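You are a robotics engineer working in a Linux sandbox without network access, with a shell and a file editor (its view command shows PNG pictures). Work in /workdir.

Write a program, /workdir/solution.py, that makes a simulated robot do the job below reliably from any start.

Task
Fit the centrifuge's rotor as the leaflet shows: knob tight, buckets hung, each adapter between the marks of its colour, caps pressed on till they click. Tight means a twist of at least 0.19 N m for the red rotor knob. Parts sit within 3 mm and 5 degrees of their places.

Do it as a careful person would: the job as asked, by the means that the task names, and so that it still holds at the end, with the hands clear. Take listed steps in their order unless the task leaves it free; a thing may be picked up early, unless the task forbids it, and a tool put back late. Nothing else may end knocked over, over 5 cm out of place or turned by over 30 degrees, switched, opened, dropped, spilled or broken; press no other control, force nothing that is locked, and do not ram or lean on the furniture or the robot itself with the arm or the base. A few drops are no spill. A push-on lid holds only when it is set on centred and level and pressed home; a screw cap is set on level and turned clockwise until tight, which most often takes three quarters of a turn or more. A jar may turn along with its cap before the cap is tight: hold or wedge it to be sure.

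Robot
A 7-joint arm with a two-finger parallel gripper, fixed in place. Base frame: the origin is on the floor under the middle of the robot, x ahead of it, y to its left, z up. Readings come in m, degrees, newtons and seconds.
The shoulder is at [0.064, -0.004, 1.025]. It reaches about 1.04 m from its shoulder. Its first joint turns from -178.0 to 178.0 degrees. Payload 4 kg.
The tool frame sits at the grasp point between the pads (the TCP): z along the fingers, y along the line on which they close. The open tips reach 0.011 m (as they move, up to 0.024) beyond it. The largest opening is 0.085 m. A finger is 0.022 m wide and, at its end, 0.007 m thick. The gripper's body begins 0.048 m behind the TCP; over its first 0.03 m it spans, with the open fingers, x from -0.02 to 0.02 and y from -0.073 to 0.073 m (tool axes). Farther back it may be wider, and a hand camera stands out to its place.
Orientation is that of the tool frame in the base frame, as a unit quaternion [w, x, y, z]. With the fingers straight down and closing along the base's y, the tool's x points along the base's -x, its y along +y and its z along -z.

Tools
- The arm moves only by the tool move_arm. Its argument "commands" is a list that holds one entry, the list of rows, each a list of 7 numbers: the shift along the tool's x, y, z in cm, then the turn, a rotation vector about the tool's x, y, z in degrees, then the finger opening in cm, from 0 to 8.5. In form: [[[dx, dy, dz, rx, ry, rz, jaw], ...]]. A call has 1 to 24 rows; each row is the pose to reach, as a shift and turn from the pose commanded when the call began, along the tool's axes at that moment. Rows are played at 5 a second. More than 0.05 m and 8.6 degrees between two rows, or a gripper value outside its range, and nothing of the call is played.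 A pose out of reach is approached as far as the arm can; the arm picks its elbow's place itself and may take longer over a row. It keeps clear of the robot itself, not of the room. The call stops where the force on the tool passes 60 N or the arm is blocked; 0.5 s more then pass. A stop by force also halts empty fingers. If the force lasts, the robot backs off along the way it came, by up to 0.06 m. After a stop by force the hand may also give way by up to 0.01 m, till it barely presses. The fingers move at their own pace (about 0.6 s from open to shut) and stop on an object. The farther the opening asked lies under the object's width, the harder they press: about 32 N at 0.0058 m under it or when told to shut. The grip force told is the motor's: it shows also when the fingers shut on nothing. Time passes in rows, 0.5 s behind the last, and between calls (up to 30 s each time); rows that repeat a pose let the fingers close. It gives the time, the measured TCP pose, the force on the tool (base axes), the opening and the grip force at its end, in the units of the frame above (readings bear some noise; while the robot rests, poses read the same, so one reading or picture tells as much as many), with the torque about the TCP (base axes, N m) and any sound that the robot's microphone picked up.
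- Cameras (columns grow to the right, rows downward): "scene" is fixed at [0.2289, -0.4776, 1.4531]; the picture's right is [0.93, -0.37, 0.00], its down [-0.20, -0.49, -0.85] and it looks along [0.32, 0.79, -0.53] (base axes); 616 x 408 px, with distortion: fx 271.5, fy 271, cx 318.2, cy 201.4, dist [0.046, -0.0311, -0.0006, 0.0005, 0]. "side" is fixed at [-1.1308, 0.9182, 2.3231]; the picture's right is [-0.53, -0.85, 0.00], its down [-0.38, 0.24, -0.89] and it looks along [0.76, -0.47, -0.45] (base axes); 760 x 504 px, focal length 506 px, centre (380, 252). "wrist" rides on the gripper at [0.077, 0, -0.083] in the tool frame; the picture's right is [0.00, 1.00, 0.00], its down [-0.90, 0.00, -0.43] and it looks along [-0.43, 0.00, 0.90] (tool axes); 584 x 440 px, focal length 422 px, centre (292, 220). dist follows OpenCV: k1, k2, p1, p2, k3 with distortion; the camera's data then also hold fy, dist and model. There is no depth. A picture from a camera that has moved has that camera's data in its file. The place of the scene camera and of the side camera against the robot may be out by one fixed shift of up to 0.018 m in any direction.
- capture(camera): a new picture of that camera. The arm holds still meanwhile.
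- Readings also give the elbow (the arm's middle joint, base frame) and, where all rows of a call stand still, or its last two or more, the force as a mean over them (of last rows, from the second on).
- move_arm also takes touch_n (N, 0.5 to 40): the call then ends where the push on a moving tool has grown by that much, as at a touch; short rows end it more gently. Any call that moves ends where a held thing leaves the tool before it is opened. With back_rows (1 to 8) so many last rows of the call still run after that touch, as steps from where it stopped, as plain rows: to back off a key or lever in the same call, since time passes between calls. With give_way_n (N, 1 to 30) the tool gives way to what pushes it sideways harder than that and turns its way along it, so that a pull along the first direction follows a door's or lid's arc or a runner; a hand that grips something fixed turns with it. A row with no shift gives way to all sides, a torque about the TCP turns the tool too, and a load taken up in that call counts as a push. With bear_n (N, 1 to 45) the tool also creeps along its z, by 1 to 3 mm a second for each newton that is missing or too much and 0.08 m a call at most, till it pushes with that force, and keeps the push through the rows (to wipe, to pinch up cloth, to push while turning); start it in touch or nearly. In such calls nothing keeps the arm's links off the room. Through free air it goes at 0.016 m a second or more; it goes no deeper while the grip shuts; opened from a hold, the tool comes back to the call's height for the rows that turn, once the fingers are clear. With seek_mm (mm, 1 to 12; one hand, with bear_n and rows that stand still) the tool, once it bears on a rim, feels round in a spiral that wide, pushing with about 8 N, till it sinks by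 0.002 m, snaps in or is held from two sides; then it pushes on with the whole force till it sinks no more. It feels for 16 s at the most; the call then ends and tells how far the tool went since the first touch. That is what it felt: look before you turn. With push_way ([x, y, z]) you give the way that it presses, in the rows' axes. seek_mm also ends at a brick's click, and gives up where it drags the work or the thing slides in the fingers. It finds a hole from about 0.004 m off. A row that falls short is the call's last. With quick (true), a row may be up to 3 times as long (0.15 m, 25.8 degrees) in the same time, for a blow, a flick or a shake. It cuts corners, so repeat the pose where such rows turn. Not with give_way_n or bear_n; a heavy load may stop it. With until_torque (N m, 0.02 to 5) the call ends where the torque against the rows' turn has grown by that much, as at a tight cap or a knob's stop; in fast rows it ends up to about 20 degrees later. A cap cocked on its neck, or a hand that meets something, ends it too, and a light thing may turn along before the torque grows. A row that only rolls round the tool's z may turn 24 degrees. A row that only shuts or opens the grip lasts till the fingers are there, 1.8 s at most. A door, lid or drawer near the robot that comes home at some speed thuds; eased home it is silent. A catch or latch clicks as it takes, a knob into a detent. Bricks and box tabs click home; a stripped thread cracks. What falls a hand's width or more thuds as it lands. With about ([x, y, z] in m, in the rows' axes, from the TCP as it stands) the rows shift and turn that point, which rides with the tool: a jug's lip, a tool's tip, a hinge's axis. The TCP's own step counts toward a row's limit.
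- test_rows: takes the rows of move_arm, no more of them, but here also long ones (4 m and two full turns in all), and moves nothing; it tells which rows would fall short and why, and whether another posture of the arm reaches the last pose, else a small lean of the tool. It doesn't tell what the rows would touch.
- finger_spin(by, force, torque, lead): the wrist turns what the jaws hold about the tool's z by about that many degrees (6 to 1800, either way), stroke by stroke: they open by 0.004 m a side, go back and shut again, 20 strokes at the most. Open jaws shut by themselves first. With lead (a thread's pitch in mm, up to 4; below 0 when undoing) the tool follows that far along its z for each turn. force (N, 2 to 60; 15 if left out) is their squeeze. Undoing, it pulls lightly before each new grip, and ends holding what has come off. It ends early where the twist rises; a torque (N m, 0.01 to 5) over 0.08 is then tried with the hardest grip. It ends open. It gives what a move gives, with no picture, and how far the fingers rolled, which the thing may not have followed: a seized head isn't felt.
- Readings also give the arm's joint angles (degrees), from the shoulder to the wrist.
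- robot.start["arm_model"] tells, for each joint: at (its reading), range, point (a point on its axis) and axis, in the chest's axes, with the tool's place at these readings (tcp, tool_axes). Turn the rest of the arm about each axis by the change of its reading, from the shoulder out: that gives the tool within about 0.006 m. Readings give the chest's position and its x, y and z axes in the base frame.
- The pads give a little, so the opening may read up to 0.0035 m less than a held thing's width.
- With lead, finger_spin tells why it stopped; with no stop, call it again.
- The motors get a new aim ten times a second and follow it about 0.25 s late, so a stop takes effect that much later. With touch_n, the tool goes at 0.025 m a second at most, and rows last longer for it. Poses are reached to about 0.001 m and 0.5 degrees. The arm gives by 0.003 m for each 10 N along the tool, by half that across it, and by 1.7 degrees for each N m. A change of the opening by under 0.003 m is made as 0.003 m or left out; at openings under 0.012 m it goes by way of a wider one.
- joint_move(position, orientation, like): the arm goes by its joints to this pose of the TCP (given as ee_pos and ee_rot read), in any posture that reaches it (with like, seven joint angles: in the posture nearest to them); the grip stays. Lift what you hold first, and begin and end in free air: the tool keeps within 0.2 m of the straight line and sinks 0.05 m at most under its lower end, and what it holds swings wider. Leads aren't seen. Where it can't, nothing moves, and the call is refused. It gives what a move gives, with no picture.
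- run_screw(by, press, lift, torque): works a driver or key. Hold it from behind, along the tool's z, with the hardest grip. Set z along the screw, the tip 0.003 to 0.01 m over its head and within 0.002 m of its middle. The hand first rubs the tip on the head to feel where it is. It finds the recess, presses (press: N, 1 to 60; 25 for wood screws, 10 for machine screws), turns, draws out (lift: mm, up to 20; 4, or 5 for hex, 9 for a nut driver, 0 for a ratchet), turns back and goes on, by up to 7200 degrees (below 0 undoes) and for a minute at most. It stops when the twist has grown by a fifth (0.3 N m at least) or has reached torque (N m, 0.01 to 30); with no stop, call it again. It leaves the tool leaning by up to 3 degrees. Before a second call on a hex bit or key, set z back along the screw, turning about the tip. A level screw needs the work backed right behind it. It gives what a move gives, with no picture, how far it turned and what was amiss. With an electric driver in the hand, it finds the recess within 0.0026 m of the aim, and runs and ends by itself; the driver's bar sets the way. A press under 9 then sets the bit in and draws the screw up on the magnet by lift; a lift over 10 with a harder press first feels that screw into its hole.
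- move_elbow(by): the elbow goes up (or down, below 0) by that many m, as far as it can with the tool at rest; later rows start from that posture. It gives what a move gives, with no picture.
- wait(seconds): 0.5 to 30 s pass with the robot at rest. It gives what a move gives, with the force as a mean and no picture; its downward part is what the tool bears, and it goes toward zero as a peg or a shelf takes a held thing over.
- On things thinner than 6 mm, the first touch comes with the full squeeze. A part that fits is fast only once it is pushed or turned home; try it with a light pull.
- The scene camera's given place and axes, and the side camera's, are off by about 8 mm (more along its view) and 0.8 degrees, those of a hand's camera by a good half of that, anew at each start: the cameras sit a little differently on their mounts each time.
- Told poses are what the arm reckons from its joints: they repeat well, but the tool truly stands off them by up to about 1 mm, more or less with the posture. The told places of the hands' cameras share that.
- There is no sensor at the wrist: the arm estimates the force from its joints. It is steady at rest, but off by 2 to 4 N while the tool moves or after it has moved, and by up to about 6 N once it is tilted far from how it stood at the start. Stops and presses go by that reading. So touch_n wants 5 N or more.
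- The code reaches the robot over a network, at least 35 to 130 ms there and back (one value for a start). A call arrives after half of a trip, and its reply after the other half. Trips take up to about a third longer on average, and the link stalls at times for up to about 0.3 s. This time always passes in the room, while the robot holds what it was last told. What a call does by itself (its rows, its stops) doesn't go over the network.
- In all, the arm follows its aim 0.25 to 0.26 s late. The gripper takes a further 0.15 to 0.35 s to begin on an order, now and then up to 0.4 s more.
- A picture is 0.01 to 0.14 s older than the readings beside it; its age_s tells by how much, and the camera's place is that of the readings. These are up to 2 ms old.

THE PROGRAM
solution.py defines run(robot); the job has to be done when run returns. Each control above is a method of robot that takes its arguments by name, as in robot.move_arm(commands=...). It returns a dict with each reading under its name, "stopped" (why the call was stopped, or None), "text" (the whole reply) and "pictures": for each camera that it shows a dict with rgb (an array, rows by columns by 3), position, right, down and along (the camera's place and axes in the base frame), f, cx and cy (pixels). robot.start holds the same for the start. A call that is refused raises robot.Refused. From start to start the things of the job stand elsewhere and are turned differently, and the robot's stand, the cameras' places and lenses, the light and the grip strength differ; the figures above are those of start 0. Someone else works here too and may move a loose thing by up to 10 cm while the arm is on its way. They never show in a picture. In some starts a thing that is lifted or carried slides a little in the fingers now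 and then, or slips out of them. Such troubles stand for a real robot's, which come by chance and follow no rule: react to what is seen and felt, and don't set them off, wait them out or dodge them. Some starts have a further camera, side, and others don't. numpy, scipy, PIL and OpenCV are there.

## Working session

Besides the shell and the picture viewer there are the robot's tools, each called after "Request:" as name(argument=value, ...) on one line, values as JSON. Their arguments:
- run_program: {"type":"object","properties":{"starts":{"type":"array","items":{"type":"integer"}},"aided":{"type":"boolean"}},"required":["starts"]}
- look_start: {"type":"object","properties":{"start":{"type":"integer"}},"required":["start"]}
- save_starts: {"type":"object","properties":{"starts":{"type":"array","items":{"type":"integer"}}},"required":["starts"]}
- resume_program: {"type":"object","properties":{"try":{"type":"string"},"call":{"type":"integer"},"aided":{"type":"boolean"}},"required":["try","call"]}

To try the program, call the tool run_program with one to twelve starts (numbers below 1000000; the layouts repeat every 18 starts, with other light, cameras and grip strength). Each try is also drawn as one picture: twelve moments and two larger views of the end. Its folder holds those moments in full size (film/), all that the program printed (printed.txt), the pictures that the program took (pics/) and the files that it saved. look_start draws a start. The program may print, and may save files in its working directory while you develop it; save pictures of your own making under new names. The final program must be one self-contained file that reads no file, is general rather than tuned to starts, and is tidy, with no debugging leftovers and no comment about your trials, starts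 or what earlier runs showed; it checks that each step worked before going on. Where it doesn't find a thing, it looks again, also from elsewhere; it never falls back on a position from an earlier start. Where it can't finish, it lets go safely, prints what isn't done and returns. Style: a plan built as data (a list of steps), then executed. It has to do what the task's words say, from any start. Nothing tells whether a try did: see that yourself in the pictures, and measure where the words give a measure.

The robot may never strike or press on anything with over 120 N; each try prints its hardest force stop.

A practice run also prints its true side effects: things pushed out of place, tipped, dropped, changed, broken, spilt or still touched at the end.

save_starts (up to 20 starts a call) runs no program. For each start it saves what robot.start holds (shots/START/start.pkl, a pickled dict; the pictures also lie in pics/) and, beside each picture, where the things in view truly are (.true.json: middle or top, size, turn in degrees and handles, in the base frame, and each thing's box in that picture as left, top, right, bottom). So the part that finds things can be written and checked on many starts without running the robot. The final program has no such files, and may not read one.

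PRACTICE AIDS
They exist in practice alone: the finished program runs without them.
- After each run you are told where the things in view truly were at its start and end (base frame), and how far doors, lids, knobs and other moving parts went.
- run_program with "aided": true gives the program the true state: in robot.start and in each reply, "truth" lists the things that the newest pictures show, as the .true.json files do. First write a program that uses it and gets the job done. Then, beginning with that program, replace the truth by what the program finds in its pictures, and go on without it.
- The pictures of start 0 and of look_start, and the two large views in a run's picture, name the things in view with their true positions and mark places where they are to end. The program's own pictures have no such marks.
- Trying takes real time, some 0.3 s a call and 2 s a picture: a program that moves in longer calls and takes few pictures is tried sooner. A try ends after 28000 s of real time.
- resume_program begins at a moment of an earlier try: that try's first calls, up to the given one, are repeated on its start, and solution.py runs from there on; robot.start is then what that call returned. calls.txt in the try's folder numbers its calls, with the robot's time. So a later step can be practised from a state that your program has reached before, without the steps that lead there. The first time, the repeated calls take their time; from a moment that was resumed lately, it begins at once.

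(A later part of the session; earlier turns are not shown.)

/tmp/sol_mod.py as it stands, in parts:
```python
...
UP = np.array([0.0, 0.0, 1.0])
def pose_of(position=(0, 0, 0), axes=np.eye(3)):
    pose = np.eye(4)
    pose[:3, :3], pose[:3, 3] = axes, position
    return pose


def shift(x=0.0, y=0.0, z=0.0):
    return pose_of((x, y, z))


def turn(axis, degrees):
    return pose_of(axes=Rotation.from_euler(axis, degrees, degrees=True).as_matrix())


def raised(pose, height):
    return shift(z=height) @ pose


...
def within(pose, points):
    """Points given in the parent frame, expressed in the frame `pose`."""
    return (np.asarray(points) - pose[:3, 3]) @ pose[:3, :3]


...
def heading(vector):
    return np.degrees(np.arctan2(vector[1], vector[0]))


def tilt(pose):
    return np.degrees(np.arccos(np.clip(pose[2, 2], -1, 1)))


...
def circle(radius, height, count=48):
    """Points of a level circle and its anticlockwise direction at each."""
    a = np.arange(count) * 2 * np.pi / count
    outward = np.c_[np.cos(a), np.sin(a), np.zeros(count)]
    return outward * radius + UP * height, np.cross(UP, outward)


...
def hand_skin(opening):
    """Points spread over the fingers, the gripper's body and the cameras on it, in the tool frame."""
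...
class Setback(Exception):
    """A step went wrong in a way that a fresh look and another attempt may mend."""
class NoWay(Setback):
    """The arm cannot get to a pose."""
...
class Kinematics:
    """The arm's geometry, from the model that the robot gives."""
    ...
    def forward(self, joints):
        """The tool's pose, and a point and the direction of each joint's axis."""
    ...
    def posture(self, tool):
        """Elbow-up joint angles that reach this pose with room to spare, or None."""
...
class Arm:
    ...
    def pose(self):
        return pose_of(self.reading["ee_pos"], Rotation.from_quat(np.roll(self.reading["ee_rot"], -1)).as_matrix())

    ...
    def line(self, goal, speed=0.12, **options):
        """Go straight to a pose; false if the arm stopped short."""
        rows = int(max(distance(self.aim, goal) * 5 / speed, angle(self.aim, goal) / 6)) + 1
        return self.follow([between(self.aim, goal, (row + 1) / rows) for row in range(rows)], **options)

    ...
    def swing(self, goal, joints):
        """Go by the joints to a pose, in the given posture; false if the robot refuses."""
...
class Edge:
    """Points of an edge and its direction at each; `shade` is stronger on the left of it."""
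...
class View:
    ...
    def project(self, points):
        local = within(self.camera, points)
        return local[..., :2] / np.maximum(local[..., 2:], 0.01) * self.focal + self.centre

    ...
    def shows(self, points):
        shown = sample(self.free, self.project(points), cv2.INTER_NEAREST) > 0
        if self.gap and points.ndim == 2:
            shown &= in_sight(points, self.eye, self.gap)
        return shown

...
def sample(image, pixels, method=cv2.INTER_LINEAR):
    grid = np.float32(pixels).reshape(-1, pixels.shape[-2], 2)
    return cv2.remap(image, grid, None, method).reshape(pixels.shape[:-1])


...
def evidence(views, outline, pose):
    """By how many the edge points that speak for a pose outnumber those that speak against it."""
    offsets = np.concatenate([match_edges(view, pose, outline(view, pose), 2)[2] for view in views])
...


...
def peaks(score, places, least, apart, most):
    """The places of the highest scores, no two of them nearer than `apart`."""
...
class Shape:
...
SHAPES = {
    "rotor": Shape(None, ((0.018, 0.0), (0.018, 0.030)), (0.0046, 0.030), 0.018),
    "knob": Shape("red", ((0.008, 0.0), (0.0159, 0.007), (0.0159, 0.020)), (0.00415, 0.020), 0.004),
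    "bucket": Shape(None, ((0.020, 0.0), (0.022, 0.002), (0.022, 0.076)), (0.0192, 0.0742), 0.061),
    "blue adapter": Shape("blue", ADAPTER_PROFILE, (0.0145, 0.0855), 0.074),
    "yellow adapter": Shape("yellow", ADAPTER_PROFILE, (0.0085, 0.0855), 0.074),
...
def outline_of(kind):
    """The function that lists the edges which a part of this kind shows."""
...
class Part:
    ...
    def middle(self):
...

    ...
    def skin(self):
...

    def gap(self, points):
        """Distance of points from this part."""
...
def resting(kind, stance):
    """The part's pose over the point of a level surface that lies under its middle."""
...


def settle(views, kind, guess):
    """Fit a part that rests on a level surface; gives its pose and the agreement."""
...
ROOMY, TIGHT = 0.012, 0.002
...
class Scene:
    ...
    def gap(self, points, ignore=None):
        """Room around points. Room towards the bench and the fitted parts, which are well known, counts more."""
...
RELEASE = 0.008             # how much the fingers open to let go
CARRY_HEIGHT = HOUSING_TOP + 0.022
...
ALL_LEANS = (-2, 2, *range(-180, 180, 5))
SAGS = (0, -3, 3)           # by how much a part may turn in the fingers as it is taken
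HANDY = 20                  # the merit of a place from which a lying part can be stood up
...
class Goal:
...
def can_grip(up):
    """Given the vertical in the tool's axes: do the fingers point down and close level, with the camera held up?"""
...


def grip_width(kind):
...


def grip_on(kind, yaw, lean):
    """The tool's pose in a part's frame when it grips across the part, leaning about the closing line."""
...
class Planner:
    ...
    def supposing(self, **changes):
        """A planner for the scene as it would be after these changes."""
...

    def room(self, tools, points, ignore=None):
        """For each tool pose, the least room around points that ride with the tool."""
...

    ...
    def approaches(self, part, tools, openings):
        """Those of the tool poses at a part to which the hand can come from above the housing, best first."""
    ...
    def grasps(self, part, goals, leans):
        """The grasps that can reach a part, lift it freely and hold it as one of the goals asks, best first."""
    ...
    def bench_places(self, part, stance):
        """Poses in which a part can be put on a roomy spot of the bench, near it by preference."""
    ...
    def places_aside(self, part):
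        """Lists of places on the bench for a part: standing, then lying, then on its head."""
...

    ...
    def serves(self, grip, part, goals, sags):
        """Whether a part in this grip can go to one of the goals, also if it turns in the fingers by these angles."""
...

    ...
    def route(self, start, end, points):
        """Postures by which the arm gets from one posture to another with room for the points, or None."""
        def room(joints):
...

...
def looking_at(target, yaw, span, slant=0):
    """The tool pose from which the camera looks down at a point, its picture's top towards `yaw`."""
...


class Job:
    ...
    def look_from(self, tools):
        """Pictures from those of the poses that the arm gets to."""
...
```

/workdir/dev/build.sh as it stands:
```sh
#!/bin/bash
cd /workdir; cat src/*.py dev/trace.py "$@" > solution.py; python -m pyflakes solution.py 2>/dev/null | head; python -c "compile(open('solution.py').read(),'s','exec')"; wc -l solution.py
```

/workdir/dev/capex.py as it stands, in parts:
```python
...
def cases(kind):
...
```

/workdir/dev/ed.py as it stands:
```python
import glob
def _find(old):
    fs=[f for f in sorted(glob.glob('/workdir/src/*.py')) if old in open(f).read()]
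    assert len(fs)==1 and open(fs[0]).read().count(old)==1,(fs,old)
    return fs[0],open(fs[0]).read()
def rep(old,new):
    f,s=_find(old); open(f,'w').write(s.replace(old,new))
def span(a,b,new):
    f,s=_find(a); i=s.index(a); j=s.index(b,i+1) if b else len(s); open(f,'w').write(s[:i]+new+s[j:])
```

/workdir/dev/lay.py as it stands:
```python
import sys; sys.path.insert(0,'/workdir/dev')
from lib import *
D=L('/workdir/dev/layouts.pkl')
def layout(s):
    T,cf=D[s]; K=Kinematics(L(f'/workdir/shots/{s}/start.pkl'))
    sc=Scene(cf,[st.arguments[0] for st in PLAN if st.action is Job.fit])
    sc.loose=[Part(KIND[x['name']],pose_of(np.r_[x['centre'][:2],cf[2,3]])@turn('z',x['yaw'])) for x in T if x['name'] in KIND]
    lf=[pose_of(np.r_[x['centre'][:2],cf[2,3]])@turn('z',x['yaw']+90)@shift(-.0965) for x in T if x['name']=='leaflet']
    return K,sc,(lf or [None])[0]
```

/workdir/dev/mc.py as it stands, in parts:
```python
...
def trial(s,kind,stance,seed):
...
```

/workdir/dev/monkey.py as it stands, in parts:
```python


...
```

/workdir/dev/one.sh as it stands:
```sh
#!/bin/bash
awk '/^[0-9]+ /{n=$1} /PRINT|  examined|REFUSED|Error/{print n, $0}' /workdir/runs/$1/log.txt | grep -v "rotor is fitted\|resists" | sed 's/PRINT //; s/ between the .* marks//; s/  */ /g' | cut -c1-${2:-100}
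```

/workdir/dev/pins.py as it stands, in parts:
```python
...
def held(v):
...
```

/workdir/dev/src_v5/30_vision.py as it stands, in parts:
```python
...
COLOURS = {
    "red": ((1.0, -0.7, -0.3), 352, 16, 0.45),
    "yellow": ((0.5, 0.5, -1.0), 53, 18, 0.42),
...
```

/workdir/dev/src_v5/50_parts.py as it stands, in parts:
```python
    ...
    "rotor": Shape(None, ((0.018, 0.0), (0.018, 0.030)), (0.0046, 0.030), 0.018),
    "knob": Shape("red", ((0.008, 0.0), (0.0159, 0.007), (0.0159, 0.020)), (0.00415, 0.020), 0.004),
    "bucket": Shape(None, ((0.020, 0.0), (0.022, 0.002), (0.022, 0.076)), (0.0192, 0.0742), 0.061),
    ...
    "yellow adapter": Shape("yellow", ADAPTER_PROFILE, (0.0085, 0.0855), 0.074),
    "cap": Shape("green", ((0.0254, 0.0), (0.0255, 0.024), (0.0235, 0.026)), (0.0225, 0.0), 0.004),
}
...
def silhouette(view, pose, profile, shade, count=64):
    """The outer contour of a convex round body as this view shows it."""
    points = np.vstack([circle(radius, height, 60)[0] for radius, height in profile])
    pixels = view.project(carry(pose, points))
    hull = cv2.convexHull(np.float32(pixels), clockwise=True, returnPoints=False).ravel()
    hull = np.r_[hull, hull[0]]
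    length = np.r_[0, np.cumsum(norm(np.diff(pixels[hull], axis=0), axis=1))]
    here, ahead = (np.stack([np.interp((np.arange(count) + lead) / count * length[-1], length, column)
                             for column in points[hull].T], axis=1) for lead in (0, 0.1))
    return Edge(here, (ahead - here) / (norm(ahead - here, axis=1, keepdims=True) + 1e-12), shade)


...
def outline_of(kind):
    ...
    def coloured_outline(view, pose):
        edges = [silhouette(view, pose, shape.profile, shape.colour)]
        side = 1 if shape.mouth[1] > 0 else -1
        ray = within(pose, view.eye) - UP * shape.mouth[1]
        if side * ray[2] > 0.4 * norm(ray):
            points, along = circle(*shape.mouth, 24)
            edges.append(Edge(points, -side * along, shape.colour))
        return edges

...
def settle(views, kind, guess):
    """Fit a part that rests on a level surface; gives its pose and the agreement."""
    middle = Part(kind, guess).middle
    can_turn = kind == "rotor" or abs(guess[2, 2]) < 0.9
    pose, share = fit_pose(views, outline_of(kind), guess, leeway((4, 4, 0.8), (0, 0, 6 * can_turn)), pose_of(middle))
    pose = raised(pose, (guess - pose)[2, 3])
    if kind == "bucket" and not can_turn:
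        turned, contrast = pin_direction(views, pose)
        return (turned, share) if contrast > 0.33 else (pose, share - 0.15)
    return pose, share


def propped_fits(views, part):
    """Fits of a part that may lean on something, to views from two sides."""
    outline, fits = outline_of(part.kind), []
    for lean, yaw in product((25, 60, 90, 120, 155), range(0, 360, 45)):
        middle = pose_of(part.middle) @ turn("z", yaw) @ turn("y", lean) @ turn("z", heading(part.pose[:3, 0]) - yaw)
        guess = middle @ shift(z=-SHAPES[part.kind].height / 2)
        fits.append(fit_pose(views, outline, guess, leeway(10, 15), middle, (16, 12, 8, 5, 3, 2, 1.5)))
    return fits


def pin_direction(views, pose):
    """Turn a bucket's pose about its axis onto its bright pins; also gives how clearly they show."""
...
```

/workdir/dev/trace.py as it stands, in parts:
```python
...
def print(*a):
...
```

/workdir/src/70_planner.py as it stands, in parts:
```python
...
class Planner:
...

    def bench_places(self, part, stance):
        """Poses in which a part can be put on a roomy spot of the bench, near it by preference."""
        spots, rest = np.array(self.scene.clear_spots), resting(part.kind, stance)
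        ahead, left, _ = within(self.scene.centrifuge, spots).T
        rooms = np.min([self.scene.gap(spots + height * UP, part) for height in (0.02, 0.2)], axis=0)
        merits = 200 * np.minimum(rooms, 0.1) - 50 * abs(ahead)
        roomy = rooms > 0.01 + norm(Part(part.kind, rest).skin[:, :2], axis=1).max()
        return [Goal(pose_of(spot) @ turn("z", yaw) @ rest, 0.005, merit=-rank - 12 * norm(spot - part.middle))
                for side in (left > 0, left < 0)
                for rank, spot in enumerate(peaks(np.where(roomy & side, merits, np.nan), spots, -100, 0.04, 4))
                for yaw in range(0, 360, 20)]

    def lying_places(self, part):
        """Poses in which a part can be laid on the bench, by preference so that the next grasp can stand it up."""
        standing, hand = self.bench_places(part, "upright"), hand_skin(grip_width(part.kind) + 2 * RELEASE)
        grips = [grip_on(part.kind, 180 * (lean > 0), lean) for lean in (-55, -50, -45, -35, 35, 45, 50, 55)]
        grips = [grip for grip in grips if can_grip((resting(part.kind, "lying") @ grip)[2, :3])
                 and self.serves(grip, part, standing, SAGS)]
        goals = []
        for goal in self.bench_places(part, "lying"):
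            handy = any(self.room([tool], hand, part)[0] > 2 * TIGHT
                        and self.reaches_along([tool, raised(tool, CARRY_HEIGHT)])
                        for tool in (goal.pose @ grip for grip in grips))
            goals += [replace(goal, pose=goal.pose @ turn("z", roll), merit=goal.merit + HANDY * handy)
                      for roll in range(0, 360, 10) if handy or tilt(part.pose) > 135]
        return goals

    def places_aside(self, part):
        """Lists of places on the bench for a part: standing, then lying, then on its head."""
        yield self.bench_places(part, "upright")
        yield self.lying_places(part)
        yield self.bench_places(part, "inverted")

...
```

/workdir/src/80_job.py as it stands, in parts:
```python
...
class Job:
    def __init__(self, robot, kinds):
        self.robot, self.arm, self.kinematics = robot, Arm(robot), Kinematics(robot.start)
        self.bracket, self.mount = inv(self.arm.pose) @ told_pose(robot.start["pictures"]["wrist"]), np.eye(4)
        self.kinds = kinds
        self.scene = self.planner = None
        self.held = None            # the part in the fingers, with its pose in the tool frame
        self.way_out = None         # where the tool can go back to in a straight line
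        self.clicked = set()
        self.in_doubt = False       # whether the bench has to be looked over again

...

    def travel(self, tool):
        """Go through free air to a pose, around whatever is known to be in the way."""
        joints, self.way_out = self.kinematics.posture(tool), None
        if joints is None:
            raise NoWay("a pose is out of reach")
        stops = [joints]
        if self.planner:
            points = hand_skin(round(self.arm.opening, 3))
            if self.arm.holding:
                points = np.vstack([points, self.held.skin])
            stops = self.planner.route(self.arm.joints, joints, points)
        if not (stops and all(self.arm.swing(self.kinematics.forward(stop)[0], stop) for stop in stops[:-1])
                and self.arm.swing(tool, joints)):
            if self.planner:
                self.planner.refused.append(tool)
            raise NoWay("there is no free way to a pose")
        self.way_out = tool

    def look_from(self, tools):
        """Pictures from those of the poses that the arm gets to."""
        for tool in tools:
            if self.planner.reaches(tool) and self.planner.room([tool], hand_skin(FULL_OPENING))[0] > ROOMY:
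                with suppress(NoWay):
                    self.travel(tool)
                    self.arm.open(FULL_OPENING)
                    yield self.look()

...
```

```bash
cd /workdir && python - <<'E'
import sys; sys.path.insert(0,'dev')
from ed import *
span('    def bench_places(self, part, stance):','    def places_aside(','''    def bench_places(self, part, stance):
        """Poses in which a part can be put on a roomy spot of the bench, near it and off fallen parts by preference."""
        spots, rest = np.array(self.scene.clear_spots), resting(part.kind, stance)
        ahead, left, _ = within(self.scene.centrifuge, spots).T
        rooms = np.min([self.scene.gap(spots + height * UP, part) for height in (0.02, 0.2)], axis=0)
        merits = 200 * np.minimum(rooms, 0.1) - 50 * abs(ahead)
        roomy = rooms > 0.01 + norm(Part(part.kind, rest).skin[:, :2], axis=1).max()
        fallen = [other for other in self.scene.loose if other is not part and tilt(other.pose) > 20]
        goals = []
        for side in (left > 0, left < 0):
            for rank, spot in enumerate(peaks(np.where(roomy & side, merits, np.nan), spots, -100, 0.04, 4)):
                merit = -rank - 12 * norm(spot - part.middle) - 10 * any(other.gap(spot) < 0.12 for other in fallen)
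                goals += [Goal(pose_of(spot) @ turn("z", yaw) @ rest, 0.005, merit=merit) for yaw in range(0, 360, 20)]
        return goals

    def lying_places(self, part):
        """Poses in which a part can be laid on the bench, by preference so that the next grasp can stand it up."""
        kind, standing, goals = part.kind, self.bench_places(part, "upright"), []
        grips = [grip_on(kind, 180 * (lean > 0), lean) for lean in (-35, 50, 55)]
        grips = [grip for grip in grips if self.serves(grip, part, standing, SAGS)]
        without = self.supposing(loose=[other for other in self.scene.loose if other is not part])
        for goal in self.bench_places(part, "lying"):
            handy = any(without.approaches(Part(kind, goal.pose), [goal.pose @ grip for grip in grips],
                                           [grip_width(kind) + 2 * RELEASE]))
            goals += [replace(goal, pose=goal.pose @ turn("z", roll), merit=goal.merit + HANDY * handy)
                      for roll in range(0, 360, 10) if handy or tilt(part.pose) > 135]
        return goals

''')
# knob step, cap mouth, hollow test, red shade
rep('''"knob": Shape("red", ((0.008, 0.0), (0.0159, 0.007), (0.0159, 0.020)), (0.00415, 0.020), 0.004),''','''"knob": Shape("red", ((0.0085, 0.0), (0.009, 0.0069), (0.0159, 0.007), (0.0159, 0.020)), (0.00415, 0.020), 0.004),''')
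rep('''(0.0235, 0.026)), (0.0225, 0.0), 0.004),''','''(0.0235, 0.026)), (0.0222, 0.0015), 0.004),''')
rep('''    """The outer contour of a convex round body as this view shows it."""''','''    """The outer contour of a round body as this view shows it, apart from where that is hollow."""''')
rep('''    return Edge(here, (ahead - here) / (norm(ahead - here, axis=1, keepdims=True) + 1e-12), shade)
''','''    on_body = norm(here[:, :2], axis=1) < np.interp(here[:, 2], *np.transpose(profile)[::-1]) + 0.0005
    along = (ahead - here)[on_body]
    return Edge(here[on_body], along / (norm(along, axis=1, keepdims=True) + 1e-12), shade)
''')
rep('''side = 1 if shape.mouth[1] > 0 else -1''','''side = np.sign(shape.mouth[1] - shape.height / 2)''')
rep('''"red": ((1.0, -0.7, -0.3), 352''','''"red": ((1.0, -1.2, 0.2), 352''')
rep('''        return (turned, share) if contrast > 0.33 else (pose, share - 0.15)
    return pose, share
''','''        return (turned, share) if contrast > 0.33 else (pose, share - 0.15)
    if kind == "cap" and not can_turn and (hollowness(views, pose) - 0.4) * pose[2, 2] > 0:
        return pose @ shift(z=SHAPES[kind].height) @ turn("x", 180), share
    return pose, share


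def hollowness(views, pose):
    """By what share a standing cap's upper face is darker than its edge, as it is mouth up; NaN if it is hidden."""
    top = Part("cap", pose).middle + 0.012 * UP
    rings, shares = np.array([top + circle(radius, 0)[0] for radius in (0.017, 0.023)]), []
    for view in views:
        inner, outer = sample(view.shades["light"], view.project(rings))
        shares += list((1 - inner / (outer + 1))[view.shows(rings[0]) & view.shows(rings[1])])
    return np.median(shares) if len(shares) > 15 else np.nan
''')
span('    def travel(self, tool):','    def look_from(','''    def riders(self):
        """Points over the hand and over what it holds, in the tool frame."""
        points = hand_skin(round(self.arm.opening, 3))
        return np.vstack([points, self.held.skin]) if self.arm.holding else points

    def travel(self, tool):
        """Go through free air to a pose, around whatever is known to be in the way."""
        joints, self.way_out = self.kinematics.posture(tool), None
        if joints is None:
            raise NoWay("a pose is out of reach")
        while not self.swing_to(tool, joints):
            if not self.climb():
                self.planner.refused.append(tool)
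                raise NoWay("there is no free way to a pose")
        self.way_out = tool

    def swing_to(self, tool, joints):
        stops = self.planner.route(self.arm.joints, joints, self.riders())
        return (stops and all(self.arm.swing(self.kinematics.forward(stop)[0], stop) for stop in stops[:-1])
                and self.arm.swing(tool, joints))

    def climb(self):
        """Raise the hand a little out of a tight place; false if it is in the open or has no room to rise."""
        way = [raised(self.arm.aim, height) for height in np.linspace(0, 0.06, 7)]
        rooms = self.planner.room(way, self.riders())
        return (way[0][2, 3] < self.scene.bench + CARRY_HEIGHT + 0.1 and rooms.min() > min(rooms[0], 2 * TIGHT) - 0.001
                and self.arm.line(way[-1]))

''')
rep('''            with suppress(NoWay):
                self.travel(looking_at(self.kinematics.shoulder + 0.5 * turn("z", bearing)[:3, 0], bearing, 1.32))
''','''            tool = looking_at(self.kinematics.shoulder + 0.5 * turn("z", bearing)[:3, 0], bearing, 1.32)
            self.arm.swing(tool, self.kinematics.posture(tool))
''')
rep('''        self.scene = self.planner = None
        raise Setback("the views of the spindle do not agree")''','''        self.scene = self.planner = self.way_out = None
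        raise Setback("the views of the spindle do not agree")''')
E
export OMP_NUM_THREADS=1; python - <<'E'
import sys; sys.path.insert(0,'/workdir/dev')
from dry import *
for f in sorted(glob.glob('/workdir/shots/*/start.pkl')):
    K=Kinematics(L(f)); print(int(all(K.posture(looking_at(K.shoulder + 0.5 * turn("z", b)[:3, 0], b, 1.32)) is not None for b in (30,0,60,-30,-60))),round(K.points[1][2],2),end='; ')
E
ls runs | sed 's/_.*//' | uniq -c | tail -12; timeout 500 python dev/held4.py 029 025 | cut -c1-900
```

```text
1 1.02; 1 1.02; 1 1.02; 1 1.02; 1 1.02; 1 1.02; 1 1.02; 1 1.02; 1 1.02; 1 1.02; 1 1.02; 1 1.02; 1 1.02; 1 1.02; 1 1.02; 1 1.02; 1 1.02; 1 1.02; 1 1.03; 1 1.02; 1 1.02; 1 1.02;       2 018
     12 019
      1 020
      4 021
      6 022
     12 023
     12 024
     12 026
     12 027
     12 028
      1 029
      6 030
rotor [0.8 1.2 1.3]; knob [1.5 1.8 1.9]; bucket [1.  1.4 1.7]; blue adapter [1.  1.3 1.6]; yellow adapter [0.7 1.2 1.2]; cap [0.8 1.  1. ]; 
bad 
slides 
```

```bash
cd /workdir && export OMP_NUM_THREADS=1; cat > /tmp/t7.py <<'E'
import sys; sys.path.insert(0,'/workdir/dev')
from capex import *
for kind in('cap','knob'):
  for run,caps,views,part in cases(kind):
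    along = heading(part.pose[:3, 2] + 0.01 * part.pose[:3, 0])
    spot = pose_of(np.r_[part.middle[:2], part.skin[:, 2].min()]) @ turn("z", along)
    poses = [spot @ turn("z", yaw) @ resting(kind, stance) for yaw, stance in ((0, "upright"), (0, "inverted"), (0, "lying"), (180, "lying"))]
    fits = [settle(views, kind, settle(views, kind, pose)[0]) for pose in poses]
    pose,share=max(fits,key=lambda f:evidence(views,outline_of(kind),f[0]))
    tr=[t['tilt'] for t in views[0].d['truth'] or [] if norm(np.array(t['centre'])-part.middle)<.02]
    print(kind,run[4:],round(tilt(part.pose)),'>',round(tilt(pose)),round(share,2),tr,end=' | ')
E
python /tmp/t7.py; timeout 500 python dev/held4.py 030_start1 030_start4 030_start7 | cut -c1-1200
```

```text
cap start20 180 > 180 0.99 [] | cap start27 0 > 180 0.96 [180] | cap start27 180 > 180 0.98 [180] | cap start23 0 > 0 0.74 [0] | cap start32 0 > 0 0.98 [0] | cap start32 0 > 0 0.91 [0] | cap start37 0 > 0 0.95 [0] | cap start37 0 > 180 0.94 [] | cap start37 0 > 0 0.96 [0] | cap start39 180 > 180 0.97 [180] | cap start49 0 > 0 0.95 [0] | cap start51 0 > 0 0.98 [0] | cap start58 0 > 0 1.0 [] | cap start61 0 > 0 0.98 [] | cap start66 0 > 0 0.99 [] | cap start70 180 > 180 0.99 [] | cap start70 0 > 0 0.98 [] | cap start70 0 > 0 0.99 [] | cap start76 0 > 0 0.98 [] | cap start88 0 > 0 0.97 [] | cap start92 0 > 0 0.09 [] | cap start97 0 > 180 0.99 [] | cap start13 0 > 0 0.88 [0] | cap start13 0 > 0 0.92 [0] | cap start13 0 > 0 0.98 [0] | cap start13 0 > 180 0.99 [180] | cap start13 0 > 180 0.98 [] | cap start16 0 > 0 0.99 [0] | cap start16 180 > 180 0.94 [180] | cap start16 0 > 0 0.97 [0] | cap start16 180 > 180 0.95 [] | cap start16 180 > 180 0.93 [] | cap start9 0 > 0 0.87 [0] | knob start23 0 > 0 0.99 [0] | knob start31 0 > 180 0.96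 [] | knob start33 90 > 90 0.96 [90] | knob start34 0 > 180 0.98 [180] | knob start35 180 > 180 0.99 [180] | knob start35 0 > 180 1.0 [180] | knob start35 0 > 180 1.0 [] | knob start36 0 > 0 0.97 [0] | knob start40 90 > 180 0.59 [35] | knob start40 0 > 0 0.61 [14] | knob start40 0 > 0 0.6 [14] | knob start40 0 > 0 0.6 [14] | knob start40 0 > 0 0.59 [14] | knob start40 0 > 0 0.6 [14] | knob start40 0 > 0 0.61 [14] | knob start40 0 > 0 0.56 [14] | knob start40 0 > 0 0.59 [14] | knob start40 0 > 0 0.57 [14] | knob start40 0 > 90 0.46 [14] | knob start83 0 > 0 0.95 [] | knob start102 0 > 90 0.0 [] | knob start102 0 > 0 0.97 [] | knob start89 180 > 0 0.89 [] | knob start1 0 > 180 1.0 [180] | knob start1 90 > 90 1.0 [90] | knob start1 90 > 90 0.96 [90] | knob start13 0 > 0 0.82 [0] | knob start16 90 > 90 0.99 [90] | knob start16 90 > 90 0.99 [90] | knob start16 90 > 90 1.0 [90] | knob start4 0 > 0 0.98 [0] | knob start4 180 > 180 0.98 [180] | knob start7 180 > 180 0.98 [180] | rotor [1.  1.5 2. ]; knob [1.3 2.1 3.2]; bucket [1.6 2.1 2.8]; blue adapter [1.6 2.3 2.3]; yellow adapter [1.4 2.  2.2]; cap [2.9 3.3 3.7]; 
bad 
slides 13/412 buc 5deg 2
```

```bash
cd /workdir && export OMP_NUM_THREADS=1; (timeout 575 python dev/mc.py knob inverted 3 0 1 2 3 4 5 6 7 8 > /tmp/o1 & sleep 3; timeout 570 python dev/mc.py knob inverted 3 9 10 11 12 13 14 15 16 17 > /tmp/o2; wait); cat /tmp/o1 /tmp/o2
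```

```text
4 1 ok [-12.  42.] kn:30>in kn:30>ly ca:0>up kn:50>in kn:30>ly kn:0>ly kn:30>up
knob inverted 27 ok/moves/time [ 1.    3.33 11.4 ]
15 1 LOOP [-5. 43.] bl:0>up kn:40>ly kn:5>ly kn:0>ly kn:0>ly kn:0>ly kn:0>ly kn:0>ly kn:0>ly
knob inverted 27 ok/moves/time [ 0.96  3.15 10.85]
```

```bash
cd /workdir && cat > /tmp/t6.py <<'E'
import sys; sys.path.insert(0,'/workdir/dev')
from mc import *
rg=Planner.regrip; n=[0]
def rg2(self,part):
    if part.kind=='knob' and 80<tilt(part.pose)<100:
        n[0]+=1; st=self.bench_places(part,'upright'); print('at',(within(self.scene.centrifuge,part.middle)*100).round())
        for g in islice(self.grasps(part,st,ALL_LEANS),40):
            grip=inv(part.pose)@g.tool; print('   ',round(180-tilt(g.tool)),round(g.merit,1),grip[2,:3].round(2),self.serves(grip,part,st,(0,)))
        up=part.pose@turn('z',heading(-part.pose[2,:2]))
        for lean in(-35,50,55):
            t=up@grip_on('knob',180*(lean>0),lean); print(lean,t[2,:3].round(2),can_grip(t[2,:3]),len(list(self.approaches(part,[t],[.0478]))),self.serves(inv(up)@t,part,st,SAGS),self.room([t],hand_skin(.0478),part))
        if n[0]>2: sys.exit()
    return rg(self,part)
Planner.regrip=rg2
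print(trial(int(sys.argv[1]),'knob','inverted',int(sys.argv[2])))
E
export OMP_NUM_THREADS=1; timeout 200 python -u /tmp/t6.py 15 1 2>&1 | head -40
```

```text
at [-12.  41.   2.]
-35 [ 0.82  0.   -0.57] True 0 True [0.0125]
50 [-0.64  0.   -0.77] True 0 True [0.0165]
55 [-0.57  0.   -0.82] True 0 True [0.0187]
at [-6. 41.  2.]
    30 8.0 [ 0.87  0.   -0.5 ] False
    30 8.0 [ 0.87  0.   -0.5 ] False
    35 7.4 [ 0.82  0.   -0.57] False
    30 4.0 [ 0.87  0.   -0.5 ] False
    30 4.0 [ 0.87  0.   -0.5 ] False
    35 3.4 [ 0.82  0.   -0.57] False
-35 [ 0.82  0.   -0.57] True 0 True [0.0125]
50 [-0.64  0.   -0.77] True 0 True [0.0165]
55 [-0.57  0.   -0.82] True 1 True [0.0167]
at [-6. 41.  2.]
    30 8.0 [ 0.87  0.   -0.5 ] False
    30 8.0 [ 0.87  0.   -0.5 ] False
    35 7.4 [ 0.82  0.   -0.57] False
    30 4.0 [ 0.87  0.   -0.5 ] False
    30 4.0 [ 0.87  0.   -0.5 ] False
    35 3.4 [ 0.82  0.   -0.57] False
-35 [ 0.82  0.   -0.57] True 0 True [0.0125]
50 [-0.64  0.   -0.77] True 0 True [0.0165]
55 [-0.57  0.   -0.82] True 1 True [0.0167]
```

```bash
cd /workdir && python - <<'E'
import sys; sys.path.insert(0,'dev')
from ed import *
rep('''        goals = []
        for side in (left > 0, left < 0):''','''        goals, yaws = [], range(0, 360, 10 if stance == "upright" else 20)
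        for side in (left > 0, left < 0):''')
rep('''merit=merit) for yaw in range(0, 360, 20)]''','''merit=merit) for yaw in yaws]''')
E
export OMP_NUM_THREADS=1; python -c "
import sys; sys.path.insert(0,'dev'); import lib"; ( (timeout 200 python dev/mc.py knob inverted 2 15 4; timeout 370 python dev/mc.py bucket lying 1) > /tmp/o1 & sleep 3; (timeout 280 python dev/mc.py "blue adapter" lying 2;  timeout 290 python dev/dry.py 0 1 2 3 4 5 6 7 8 9 10 11 12 13 14 15 16 17) > /tmp/o2; wait); cat /tmp/o1 /tmp/o2 | cut -c1-260
```

```text
4 1 ok [-12.  42.] kn:30>in kn:30>ly ca:0>up kn:50>in kn:30>ly kn:0>ly kn:30>up
knob inverted 4 ok/moves/time [ 1.    4.75 25.61]
bucket lying 18 ok/moves/time [1.   2.44 9.5 ]
8 1 ok [25. 30.] DRAG DRAG DRAG DRAG DRAG bl:20>ly bl:30>up
blue adapter lying 36 ok/moves/time [1.   1.97 4.44]
0 xx.xx. ro12/0[-8>0] kn12/0[-10>0] bu12/0 bu10/10 bu12/0[-11>0] bu12/0[-13>0] bl12/0 bl12/0 ye12/0 ye12/0 ca12/0 ca12/0 ca11/10 ca12/0[-12>-3] 16
1 x..x.. ro12/0[-7>-0] kn12/0[-11>-3] bu12/0 bu12/0 bu12/0[-11>0] bu11/0[-11>0] bl12/0 bl12/0 ye12/0 ye12/0 ca12/0 ca12/0 ca12/0[-8>0] ca7/30 15
2 xx.xx. ro12/0[-6>-6] kn12/0[-16>-3] bu11/0 bu12/0 bu11/0[-12>0] bu12/0[-14>-1] bl12/0 bl12/0 ye12/0 ye12/0 ca12/0 ca12/0 ca12/0 ca12/0[-13>-1] 16
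3 xx.xx. ro12/0[-6>-6] kn12/0[-16>-5] bu12/0 bu12/0 bu12/0[-10>-0] bu12/0[-12>-0] bl12/0 bl12/0 ye12/0 ye12/0 ca12/0 ca12/0 ca11/10 ca12/0[-15>-1] 16
4 ...... ro12/0 kn11/10[-10>-1] bu12/0 bu12/0 bu12/0[-10>0] bu11/0[-11>0] bl12/0 bl12/0 ye12/0 ye12/0 ca12/0 ca12/0 ca12/0 ca12/0[-15>-1] 16
5 x..x.. ro12/0[-8>0] kn12/0[-12>-3] bu12/0 bu12/0 bu12/0[-15>-1] bu12/0[-15>-1] bl12/0 bl12/0 ye12/0 LID REGRIP(ye 12/0 upright) ye12/0 ca12/0 ca12/0 ca11/10 ca12/0[-10>0] 17
6 x..xx. ro12/0[-6>-6] kn12/0[-13>-3] bu12/0 bu10/10 bu12/0[-14>0] bu12/0[-14>0] bl12/0 bl12/0 ye12/0 ye11/0 ca12/0 ca11/10 ca12/0[-10>-2] ca6/20 13
7 x..x.. ro12/0[-6>0] kn12/0[-14>-3] bu12/0 bu12/0 bu12/0[-12>0] bu12/0[-14>-0] bl12/0 bl12/0 ye12/0 ye12/0 ca12/0 ca11/10 ca12/0[-11>0] DRAG(7/40 [-3. -4.]) ca11/10 24
8 ...x.. ro12/0 kn11/10[-16>-5] bu12/0 bu11/0 bu12/0[-10>-0] bu11/0[-11>0] bl12/0 bl11/10 ye12/0 ye11/10 ca12/0 ca12/0 ca9/20 ca12/0[-12>-0] 14
9 x..x.. ro12/0[-8>0] kn12/0[-9>-1] bu12/0 bu11/0 bu12/0[-12>0] bu12/0[-13>0] bl12/0 bl12/0 ye12/0 ye12/0 ca12/0 ca12/0 ca10/10 ca12/0[-13>0] 14
10 x..xx. ro12/0[-9>-9] kn12/0[-10>-2] bu12/0 bu10/0 bu12/0[-10>-0] bu12/0[-12>-0] bl12/0 bl12/0 ye12/0 ye12/0 ca12/0 ca11/10 ca12/0[-8>-0] ca4/40 15
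11 ...x.. ro12/0[-9>-9] kn12/0[-14>-1] bu12/0 bu12/0[-11>0] bu8/20 bu10/10[-14>-14] bl12/0 bl12/0 ye12/0 LID REGRIP(ye 3/2 upright) ye12/0 ca12/0 ca11/10 ca12/0[-14>-1] ca5/20 18
12 xx.xx. ro12/0[-8>-3] kn12/0[-13>-1] bu12/0 bu11/0 bu12/0[-12>-1] bu12/0[-15>-1] bl12/0 bl12/0 ye12/0 ye12/0 ca11/0 ca11/10 ca12/0[-15>-4] DRAG(7/40 [ 9. 10.]) ca8/30 15
13 x..xx. ro12/0 kn12/0[-16>-6] bu12/0 bu10/0 bu12/0[-15>-1] bu11/0[-13>-1] bl12/0 bl12/0[-6>-0] ye12/0 ye12/0 ca12/0 ca12/0 ca11/10 ca12/0[-14>-0] 14
14 x..xx. ro12/0[-10>-5] kn12/0 bu12/0 bu12/0 bu12/0[-12>-0] bu12/0[-14>-0] bl12/0 bl12/0 ye12/0 ye10/10 ca12/0 ca11/10 ca12/0[-12>-1] DRAG(6/50 [7. 9.]) ca2/30 20
15 ...... ro12/0 kn12/0[-12>-3] bu12/0 bu12/0 bu12/0[-10>0] bu12/0[-15>-1] bl12/0 bl12/0 ye11/0 ye11/10 ca12/0 ca12/0 ca9/10 ca12/0[-11>0] 12
16 xx.xxx ro12/0[-8>-0] kn12/0[-9>-1] bu12/0 bu12/0[-6>-0] bu12/0[-11>-1] bu12/0[-15>-1] bl12/0 bl12/0 ye12/0 ye12/0 ca10/20 ca10/20 ca12/0[-12>-3] ca4/20 11
17 xx.xx. ro12/0[-9>-3] kn12/0[-12>-1] bu12/0 bu12/0 bu12/0[-12>-0] bu12/0[-11>-0] bl12/0 bl12/0 ye12/0 ye11/0 ca12/0 ca11/10 ca12/0[-11>-3] DRAG(6/50 [8. 9.]) ca-1/20 18
```

```bash
cd /workdir && dev/build.sh dev/monkey.py
```

```text
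1966 solution.py
```

Request:
run_program(starts=[1,4,7,13,2,10], aided=true)

```text
start 1: the program ran to its end; ended at 1943 s after 979 calls; force stops 0; side effects: spin adapter0 was dropped, not set down; spin bucket2 was dropped, not set down; picture: runs/031_start1/film.png
truly, at the start (base frame, m): rotor middle [0.232, 0.474, 0.755], turned -34.0 degrees; rotor bucket middle [0.507, 0.113, 0.778], turned 76.0 degrees; yellow tube adapter middle [0.392, 0.605, 0.783], turned -60.0 degrees; rotor bucket middle [0.567, 0.044, 0.778], turned -48.0 degrees; blue tube adapter middle [0.356, 0.551, 0.783], turned -107.0 degrees; rotor bucket middle [0.581, 0.186, 0.778], turned -53.0 degrees; yellow tube adapter middle [0.22, 0.682, 0.783], turned -73.0 degrees; rotor bucket middle [0.623, 0.105, 0.778], turned -54.0 degrees; blue tube adapter middle [0.145, 0.629, 0.783], turned -43.0 degrees; red rotor knob middle [0.081, 0.575, 0.75], turned -58.0 degrees; green bucket cap middle [0.695, 0.343, 0.753], turned 172.0 degrees; green bucket cap middle [0.69, 0.174, 0.753], turned -83.0 degrees; green bucket cap middle [0.661, -0.015, 0.753], turned -62.0 degrees; green bucket cap middle [0.749, 0.101, 0.753], turned -16.0 degrees; swing-out centrifuge lid middle [0.581, 0.47, 1.038], turned to 115.0 degrees (shut 0.0, open 115.0)
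truly, at the end (base frame, m): rotor middle [0.443, 0.343, 0.847], turned -47.0 degrees; rotor bucket middle [0.398, 0.302, 0.828], turned -137.0 degrees; rotor bucket middle [0.486, 0.297, 0.828], turned -47.0 degrees; rotor bucket middle [0.489, 0.384, 0.828], turned -136.0 degrees; rotor bucket middle [0.402, 0.389, 0.828], turned -48.0 degrees; red rotor knob middle [0.444, 0.343, 0.872], turned -149.0 degrees; green bucket cap middle [0.398, 0.302, 0.873], turned -43.0 degrees; green bucket cap middle [0.402, 0.389, 0.873], turned -125.0 degrees; green bucket cap middle [0.486, 0.297, 0.873], turned -23.0 degrees; green bucket cap middle [0.489, 0.384, 0.873], turned -126.0 degrees; swing-out centrifuge lid middle [0.581, 0.47, 1.038], turned to 115.0 degrees (shut 0.0, open 115.0)
truly, parts that move: swing-out centrifuge lid turns from 0 (shut) to 115 (open) degrees: 115 at the start, 10.8 to 115 on the way, 115 at the end
The rotor is fitted.
calls 979 cpu 161

start 4: the program ran to its end; ended at 1761 s after 881 calls; force stops 0; side effects: spin bucket0 was dropped, not set down; spin adapter2 was dropped, not set down; spin bucket3 was dropped, not set down; picture: runs/031_start4/film.png
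truly, at the start (base frame, m): rotor middle [0.168, 0.458, 0.755], turned -38.0 degrees; rotor bucket middle [0.455, 0.141, 0.778], turned 98.0 degrees; yellow tube adapter middle [0.329, 0.595, 0.783], turned -71.0 degrees; rotor bucket middle [0.552, 0.07, 0.778], turned 49.0 degrees; blue tube adapter middle [0.23, 0.586, 0.783], turned -43.0 degrees; rotor bucket middle [0.538, 0.194, 0.778], turned -59.0 degrees; yellow tube adapter middle [0.178, 0.632, 0.783], turned -5.0 degrees; rotor bucket middle [0.602, 0.13, 0.778], turned -46.0 degrees; blue tube adapter middle [0.083, 0.606, 0.783], turned -160.0 degrees; red rotor knob middle [0.038, 0.519, 0.75], turned -66.0 degrees; green bucket cap middle [0.612, 0.283, 0.753], turned -37.0 degrees; green bucket cap middle [0.692, 0.195, 0.753], turned -51.0 degrees; green bucket cap middle [0.589, -0.022, 0.753], turned -43.0 degrees; green bucket cap middle [0.724, 0.105, 0.753], turned -34.0 degrees; swing-out centrifuge lid middle [0.513, 0.486, 1.038], turned to 115.0 degrees (shut 0.0, open 115.0)
truly, at the end (base frame, m): rotor middle [0.391, 0.343, 0.847], turned -40.0 degrees; rotor bucket middle [0.44, 0.304, 0.828], turned 140.0 degrees; rotor bucket middle [0.431, 0.392, 0.828], turned -130.0 degrees; blue tube adapter middle [0.353, 0.296, 0.837], turned -83.0 degrees; rotor bucket middle [0.345, 0.383, 0.828], turned -40.0 degrees; rotor bucket middle [0.353, 0.296, 0.828], turned 50.0 degrees; red rotor knob middle [0.391, 0.343, 0.872], turned -9.0 degrees; green bucket cap middle [0.766, 0.326, 0.762], turned 128.0 degrees; green bucket cap middle [0.431, 0.392, 0.873], turned 170.0 degrees; green bucket cap middle [0.44, 0.304, 0.873], turned -25.0 degrees; green bucket cap middle [0.345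, 0.383, 0.873], turned 163.0 degrees; swing-out centrifuge lid middle [0.513, 0.486, 1.038], turned to 115.0 degrees (shut 0.0, open 115.0)
truly, parts that move: swing-out centrifuge lid turns from 0 (shut) to 115 (open) degrees: 115 at the start, 115 to 115 on the way, 115 at the end
Not done: set cap 4 on; press cap 4 till it clicks
calls 881 cpu 207

start 7: the program ran to its end; ended at 1524 s after 731 calls; force stops 0; side effects: spin cap1 on the floor; spin cap2 on the floor; picture: runs/031_start7/film.png
truly, at the start (base frame, m): rotor middle [0.233, 0.425, 0.755], turned -64.0 degrees; rotor bucket middle [0.473, 0.008, 0.778], turned -50.0 degrees; yellow tube adapter middle [0.377, 0.497, 0.783], turned -77.0 degrees; rotor bucket middle [0.53, -0.035, 0.778], turned -50.0 degrees; blue tube adapter middle [0.339, 0.571, 0.783], turned -72.0 degrees; rotor bucket middle [0.535, 0.075, 0.778], turned -69.0 degrees; yellow tube adapter middle [0.281, 0.63, 0.783], turned -138.0 degrees; rotor bucket middle [0.622, 0.04, 0.778], turned -64.0 degrees; blue tube adapter middle [0.15, 0.595, 0.783], turned -69.0 degrees; red rotor knob middle [0.06, 0.508, 0.75], turned -52.0 degrees; green bucket cap middle [0.685, 0.24, 0.753], turned -66.0 degrees; green bucket cap middle [0.586, 0.186, 0.753], turned -62.0 degrees; green bucket cap middle [0.592, -0.094, 0.753], turned 154.0 degrees; green bucket cap middle [0.716, -0.054, 0.753], turned -39.0 degrees; swing-out centrifuge lid middle [0.583, 0.392, 1.038], turned to 115.0 degrees (shut 0.0, open 115.0)
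truly, at the end (base frame, m): rotor middle [0.438, 0.272, 0.847], turned -51.0 degrees; rotor bucket middle [0.391, 0.233, 0.828], turned 40.0 degrees; rotor bucket middle [0.478, 0.224, 0.828], turned -49.0 degrees; rotor bucket middle [0.4, 0.321, 0.828], turned -50.0 degrees; yellow tube adapter middle [0.478, 0.224, 0.837], turned -178.0 degrees; rotor bucket middle [0.488, 0.311, 0.828], turned -141.0 degrees; blue tube adapter middle [0.392, 0.233, 0.837], turned -109.0 degrees; red rotor knob middle [0.438, 0.272, 0.872], turned -62.0 degrees; green bucket cap middle [0.4, 0.321, 0.873], turned -26.0 degrees; green bucket cap middle [0.488, 0.311, 0.873], turned -159.0 degrees; swing-out centrifuge lid middle [0.583, 0.392, 1.038], turned to 115.0 degrees (shut 0.0, open 115.0)
truly, parts that move: swing-out centrifuge lid turns from 0 (shut) to 115 (open) degrees: 115 at the start, 115 to 115 on the way, 115 at the end
Not done: set cap 3 on; set cap 4 on; press cap 2 till it cl
calls 731 cpu 168

start 13: the program ran to its end; ended at 1030 s after 410 calls; force stops 0; side effects: none; picture: runs/031_start13/film.png
truly, at the start (base frame, m): rotor middle [0.31, 0.435, 0.755], turned -50.0 degrees; rotor bucket middle [0.503, 0.092, 0.778], turned -51.0 degrees; yellow tube adapter middle [0.429, 0.521, 0.783], turned -47.0 degrees; rotor bucket middle [0.569, -0.012, 0.778], turned -37.0 degrees; blue tube adapter middle [0.369, 0.551, 0.783], turned 168.0 degrees; rotor bucket middle [0.576, 0.157, 0.778], turned -21.0 degrees; yellow tube adapter middle [0.296, 0.678, 0.783], turned -48.0 degrees; rotor bucket middle [0.64, 0.064, 0.778], turned -28.0 degrees; blue tube adapter middle [0.197, 0.554, 0.783], turned 80.0 degrees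; red rotor knob middle [0.111, 0.496, 0.75], turned -14.0 degrees; green bucket cap middle [0.728, 0.218, 0.753], turned 166.0 degrees; green bucket cap middle [0.763, 0.09, 0.753], turned -46.0 degrees; green bucket cap middle [0.63, -0.067, 0.753], turned -34.0 degrees; green bucket cap middle [0.834, 0.046, 0.753], turned -28.0 degrees
truly, at the end (base frame, m): rotor middle [0.492, 0.307, 0.847], turned -49.0 degrees; rotor bucket middle [0.532, 0.259, 0.828], turned -49.0 degrees; yellow tube adapter middle [0.429, 0.521, 0.783], turned -47.0 degrees; rotor bucket middle [0.452, 0.353, 0.828], turned -48.0 degrees; blue tube adapter middle [0.369, 0.551, 0.783], turned 168.0 degrees; rotor bucket middle [0.717, 0.275, 0.778], turned -83.0 degrees; yellow tube adapter middle [0.296, 0.678, 0.783], turned -48.0 degrees; rotor bucket middle [0.539, 0.347, 0.828], turned -137.0 degrees; blue tube adapter middle [0.197, 0.555, 0.783], turned 80.0 degrees; red rotor knob middle [0.491, 0.307, 0.872], turned -178.0 degrees; green bucket cap middle [0.731, 0.211, 0.753], turned 168.0 degrees; green bucket cap middle [0.763, 0.09, 0.753], turned -46.0 degrees; green bucket cap middle [0.63, -0.067, 0.753], turned -34.0 degrees; green bucket cap middle [0.834, 0.046, 0.753], turned -28.0 degrees; swing-out centrifuge lid middle [0.633, 0.43, 1.038], turned to 115.0 degrees (shut 0.0, open 115.0)
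truly, parts that move: swing-out centrifuge lid turns from 0 (shut) to 115 (open) degrees: 115 at the start, 115 to 115 on the way, 115 at the end
Not done: hang bucket 4; put blue adapter 1 between the blue
calls 410 cpu 215

start 2: the program ran to its end; ended at 1262 s after 626 calls; force stops 0; side effects: none; picture: runs/031_start2/film.png
truly, at the start (base frame, m): rotor middle [0.28, 0.506, 0.755], turned 33.0 degrees; rotor bucket middle [0.544, 0.124, 0.778], turned -11.0 degrees; yellow tube adapter middle [0.421, 0.536, 0.783], turned -26.0 degrees; rotor bucket middle [0.589, 0.037, 0.778], turned -50.0 degrees; blue tube adapter middle [0.387, 0.599, 0.783], turned -39.0 degrees; rotor bucket middle [0.608, 0.2, 0.778], turned -39.0 degrees; yellow tube adapter middle [0.317, 0.648, 0.783], turned -43.0 degrees; rotor bucket middle [0.659, 0.097, 0.778], turned -152.0 degrees; blue tube adapter middle [0.216, 0.655, 0.783], turned -74.0 degrees; red rotor knob middle [0.113, 0.552, 0.75], turned -142.0 degrees; green bucket cap middle [0.722, 0.258, 0.753], turned -145.0 degrees; green bucket cap middle [0.731, 0.162, 0.753], turned -73.0 degrees; green bucket cap middle [0.68, -0.053, 0.753], turned -27.0 degrees; green bucket cap middle [0.767, 0.053, 0.753], turned -24.0 degrees
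truly, at the end (base frame, m): rotor middle [0.505, 0.349, 0.847], turned -49.0 degrees; rotor bucket middle [0.551, 0.39, 0.828], turned -139.0 degrees; yellow tube adapter middle [0.545, 0.302, 0.837], turned -106.0 degrees; rotor bucket middle [0.466, 0.396, 0.828], turned -49.0 degrees; blue tube adapter middle [0.55, 0.39, 0.837], turned 143.0 degrees; rotor bucket middle [0.545, 0.303, 0.828], turned 130.0 degrees; yellow tube adapter middle [0.466, 0.397, 0.837], turned -63.0 degrees; rotor bucket middle [0.459, 0.308, 0.828], turned 41.0 degrees; blue tube adapter middle [0.459, 0.307, 0.837], turned -114.0 degrees; red rotor knob middle [0.505, 0.349, 0.872], turned -60.0 degrees; green bucket cap middle [0.545, 0.303, 0.873], turned -126.0 degrees; green bucket cap middle [0.466, 0.396, 0.873], turned 62.0 degrees; green bucket cap middle [0.459, 0.308, 0.873], turned 93.0 degrees; green bucket cap middle [0.551, 0.39, 0.873], turned -144.0 degrees; swing-out centrifuge lid middle [0.646, 0.472, 1.038], turned to 115.0 degrees (shut 0.0, open 115.0)
truly, parts that move: swing-out centrifuge lid turns from 0 (shut) to 115 (open) degrees: 115 at the start, 115 to 115 on the way, 115 at the end
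The rotor is fitted.
calls 626 cpu 116

start 10: the program ran to its end; ended at 1009 s after 396 calls; force stops 0; side effects: none; picture: runs/031_start10/film.png
truly, at the start (base frame, m): rotor middle [0.29, 0.34, 0.755], turned -48.0 degrees; rotor bucket middle [0.556, 0.021, 0.778], turned -49.0 degrees; yellow tube adapter middle [0.431, 0.477, 0.783], turned -56.0 degrees; rotor bucket middle [0.593, -0.046, 0.778], turned -64.0 degrees; blue tube adapter middle [0.372, 0.509, 0.783], turned -27.0 degrees; rotor bucket middle [0.602, 0.103, 0.778], turned -44.0 degrees; yellow tube adapter middle [0.449, 0.554, 0.783], turned -61.0 degrees; rotor bucket middle [0.656, 0.052, 0.778], turned -59.0 degrees; blue tube adapter middle [0.235, 0.486, 0.783], turned -36.0 degrees; red rotor knob middle [0.138, 0.486, 0.75], turned -44.0 degrees; green bucket cap middle [0.759, 0.269, 0.753], turned 37.0 degrees; green bucket cap middle [0.773, 0.111, 0.753], turned -70.0 degrees; green bucket cap middle [0.679, -0.086, 0.753], turned -65.0 degrees; green bucket cap middle [0.822, 0.024, 0.753], turned -65.0 degrees; swing-out centrifuge lid middle [0.636, 0.367, 1.038], turned to 115.0 degrees (shut 0.0, open 115.0)
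truly, at the end (base frame, m): 
truly, parts that move: swing-out centrifuge lid turns from 0 (shut) to 115 (open) degrees: 115 at the start, 115 to 115 on the way, 115 at the end
Not done: hang bucket 4; put blue adapter 1 between the blue
calls 396 cpu 166
```

```bash
cd /workdir && for s in 4 13 10 7; do echo == $s; dev/one.sh 031_start$s | uniq -f1 -c | tail -12; done
```

```text
== 4
      1 480 put yellow adapter 1: DROP
      1 488 examined 0.99 90
      1 597 set cap 1 on: DROP
      1 604 examined 0.88 180
      1 648 set cap 2 on: DROP
      1 659 examined 0.98 90
      1 790 set cap 4 on: the part was not found
      1 802 examined 0.87 152
      1 826 examined 0.93 152
     11 826 set cap 4 on: the part cannot be got at
      1 875 press cap 4 till it clicks: there is no cap on this bucket
      1 881 Not done: set cap 4 on; press cap 4 till it clicks
== 13
      1 66 set the knob on the stud: DROP
      1 83 examined 0.95 90
      1 217 hang bucket 2: DROP
      1 283 hang bucket 3: DROP
      1 291 examined 0.51 110
      1 296 examined 0.55 178
      1 300 hang bucket 3: things have moved around the bucket
      1 308 examined 0.76 88
     14 383 hang bucket 4: the part cannot be got at
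      1 410 Not done: hang bucket 4; put blue adapter 1; set cap 1 on; set cap 2 on; set cap 3 on; set cap 4
== 10
      1 74 examined 0.98 180
      1 100 set the knob on the stud: things have moved around the knob
      1 107 examined 0.99 90
      1 263 hang bucket 3: DROP
      1 271 examined 0.84 0
      1 315 hang bucket 4: DROP
      1 338 hang bucket 4: the part was not found
      1 345 examined 0.22 153
      1 355 examined 0.21 140
      1 359 examined 0.37 39
     12 373 hang bucket 4: the part cannot be got at
      1 396 Not done: hang bucket 4; put blue adapter 1; set cap 1 on; set cap 2 on; set cap 3 on; set cap 4
== 7
      1 345 hang bucket 4: the bucket has shifted in the fingers
      1 363 examined 0.18 121
      1 370 examined 0.87 0
      1 381 examined 0.15 152
      1 389 examined 0.79 0
      1 639 set cap 3 on: DROP
      2 662 set cap 3 on: the part was not found
      1 704 set cap 3 on: the cap is nowhere to be seen on the bench
      1 704 set cap 4 on: the cap is nowhere to be seen on the bench
      1 714 press cap 2 till it clicks: there is no cap on this bucket
      1 714 press cap 3 till it clicks: there is no cap on this bucket
      1 731 Not done: set cap 3 on; set cap 4 on; press cap 2 till it clicks; press cap 3 till it clicks
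```

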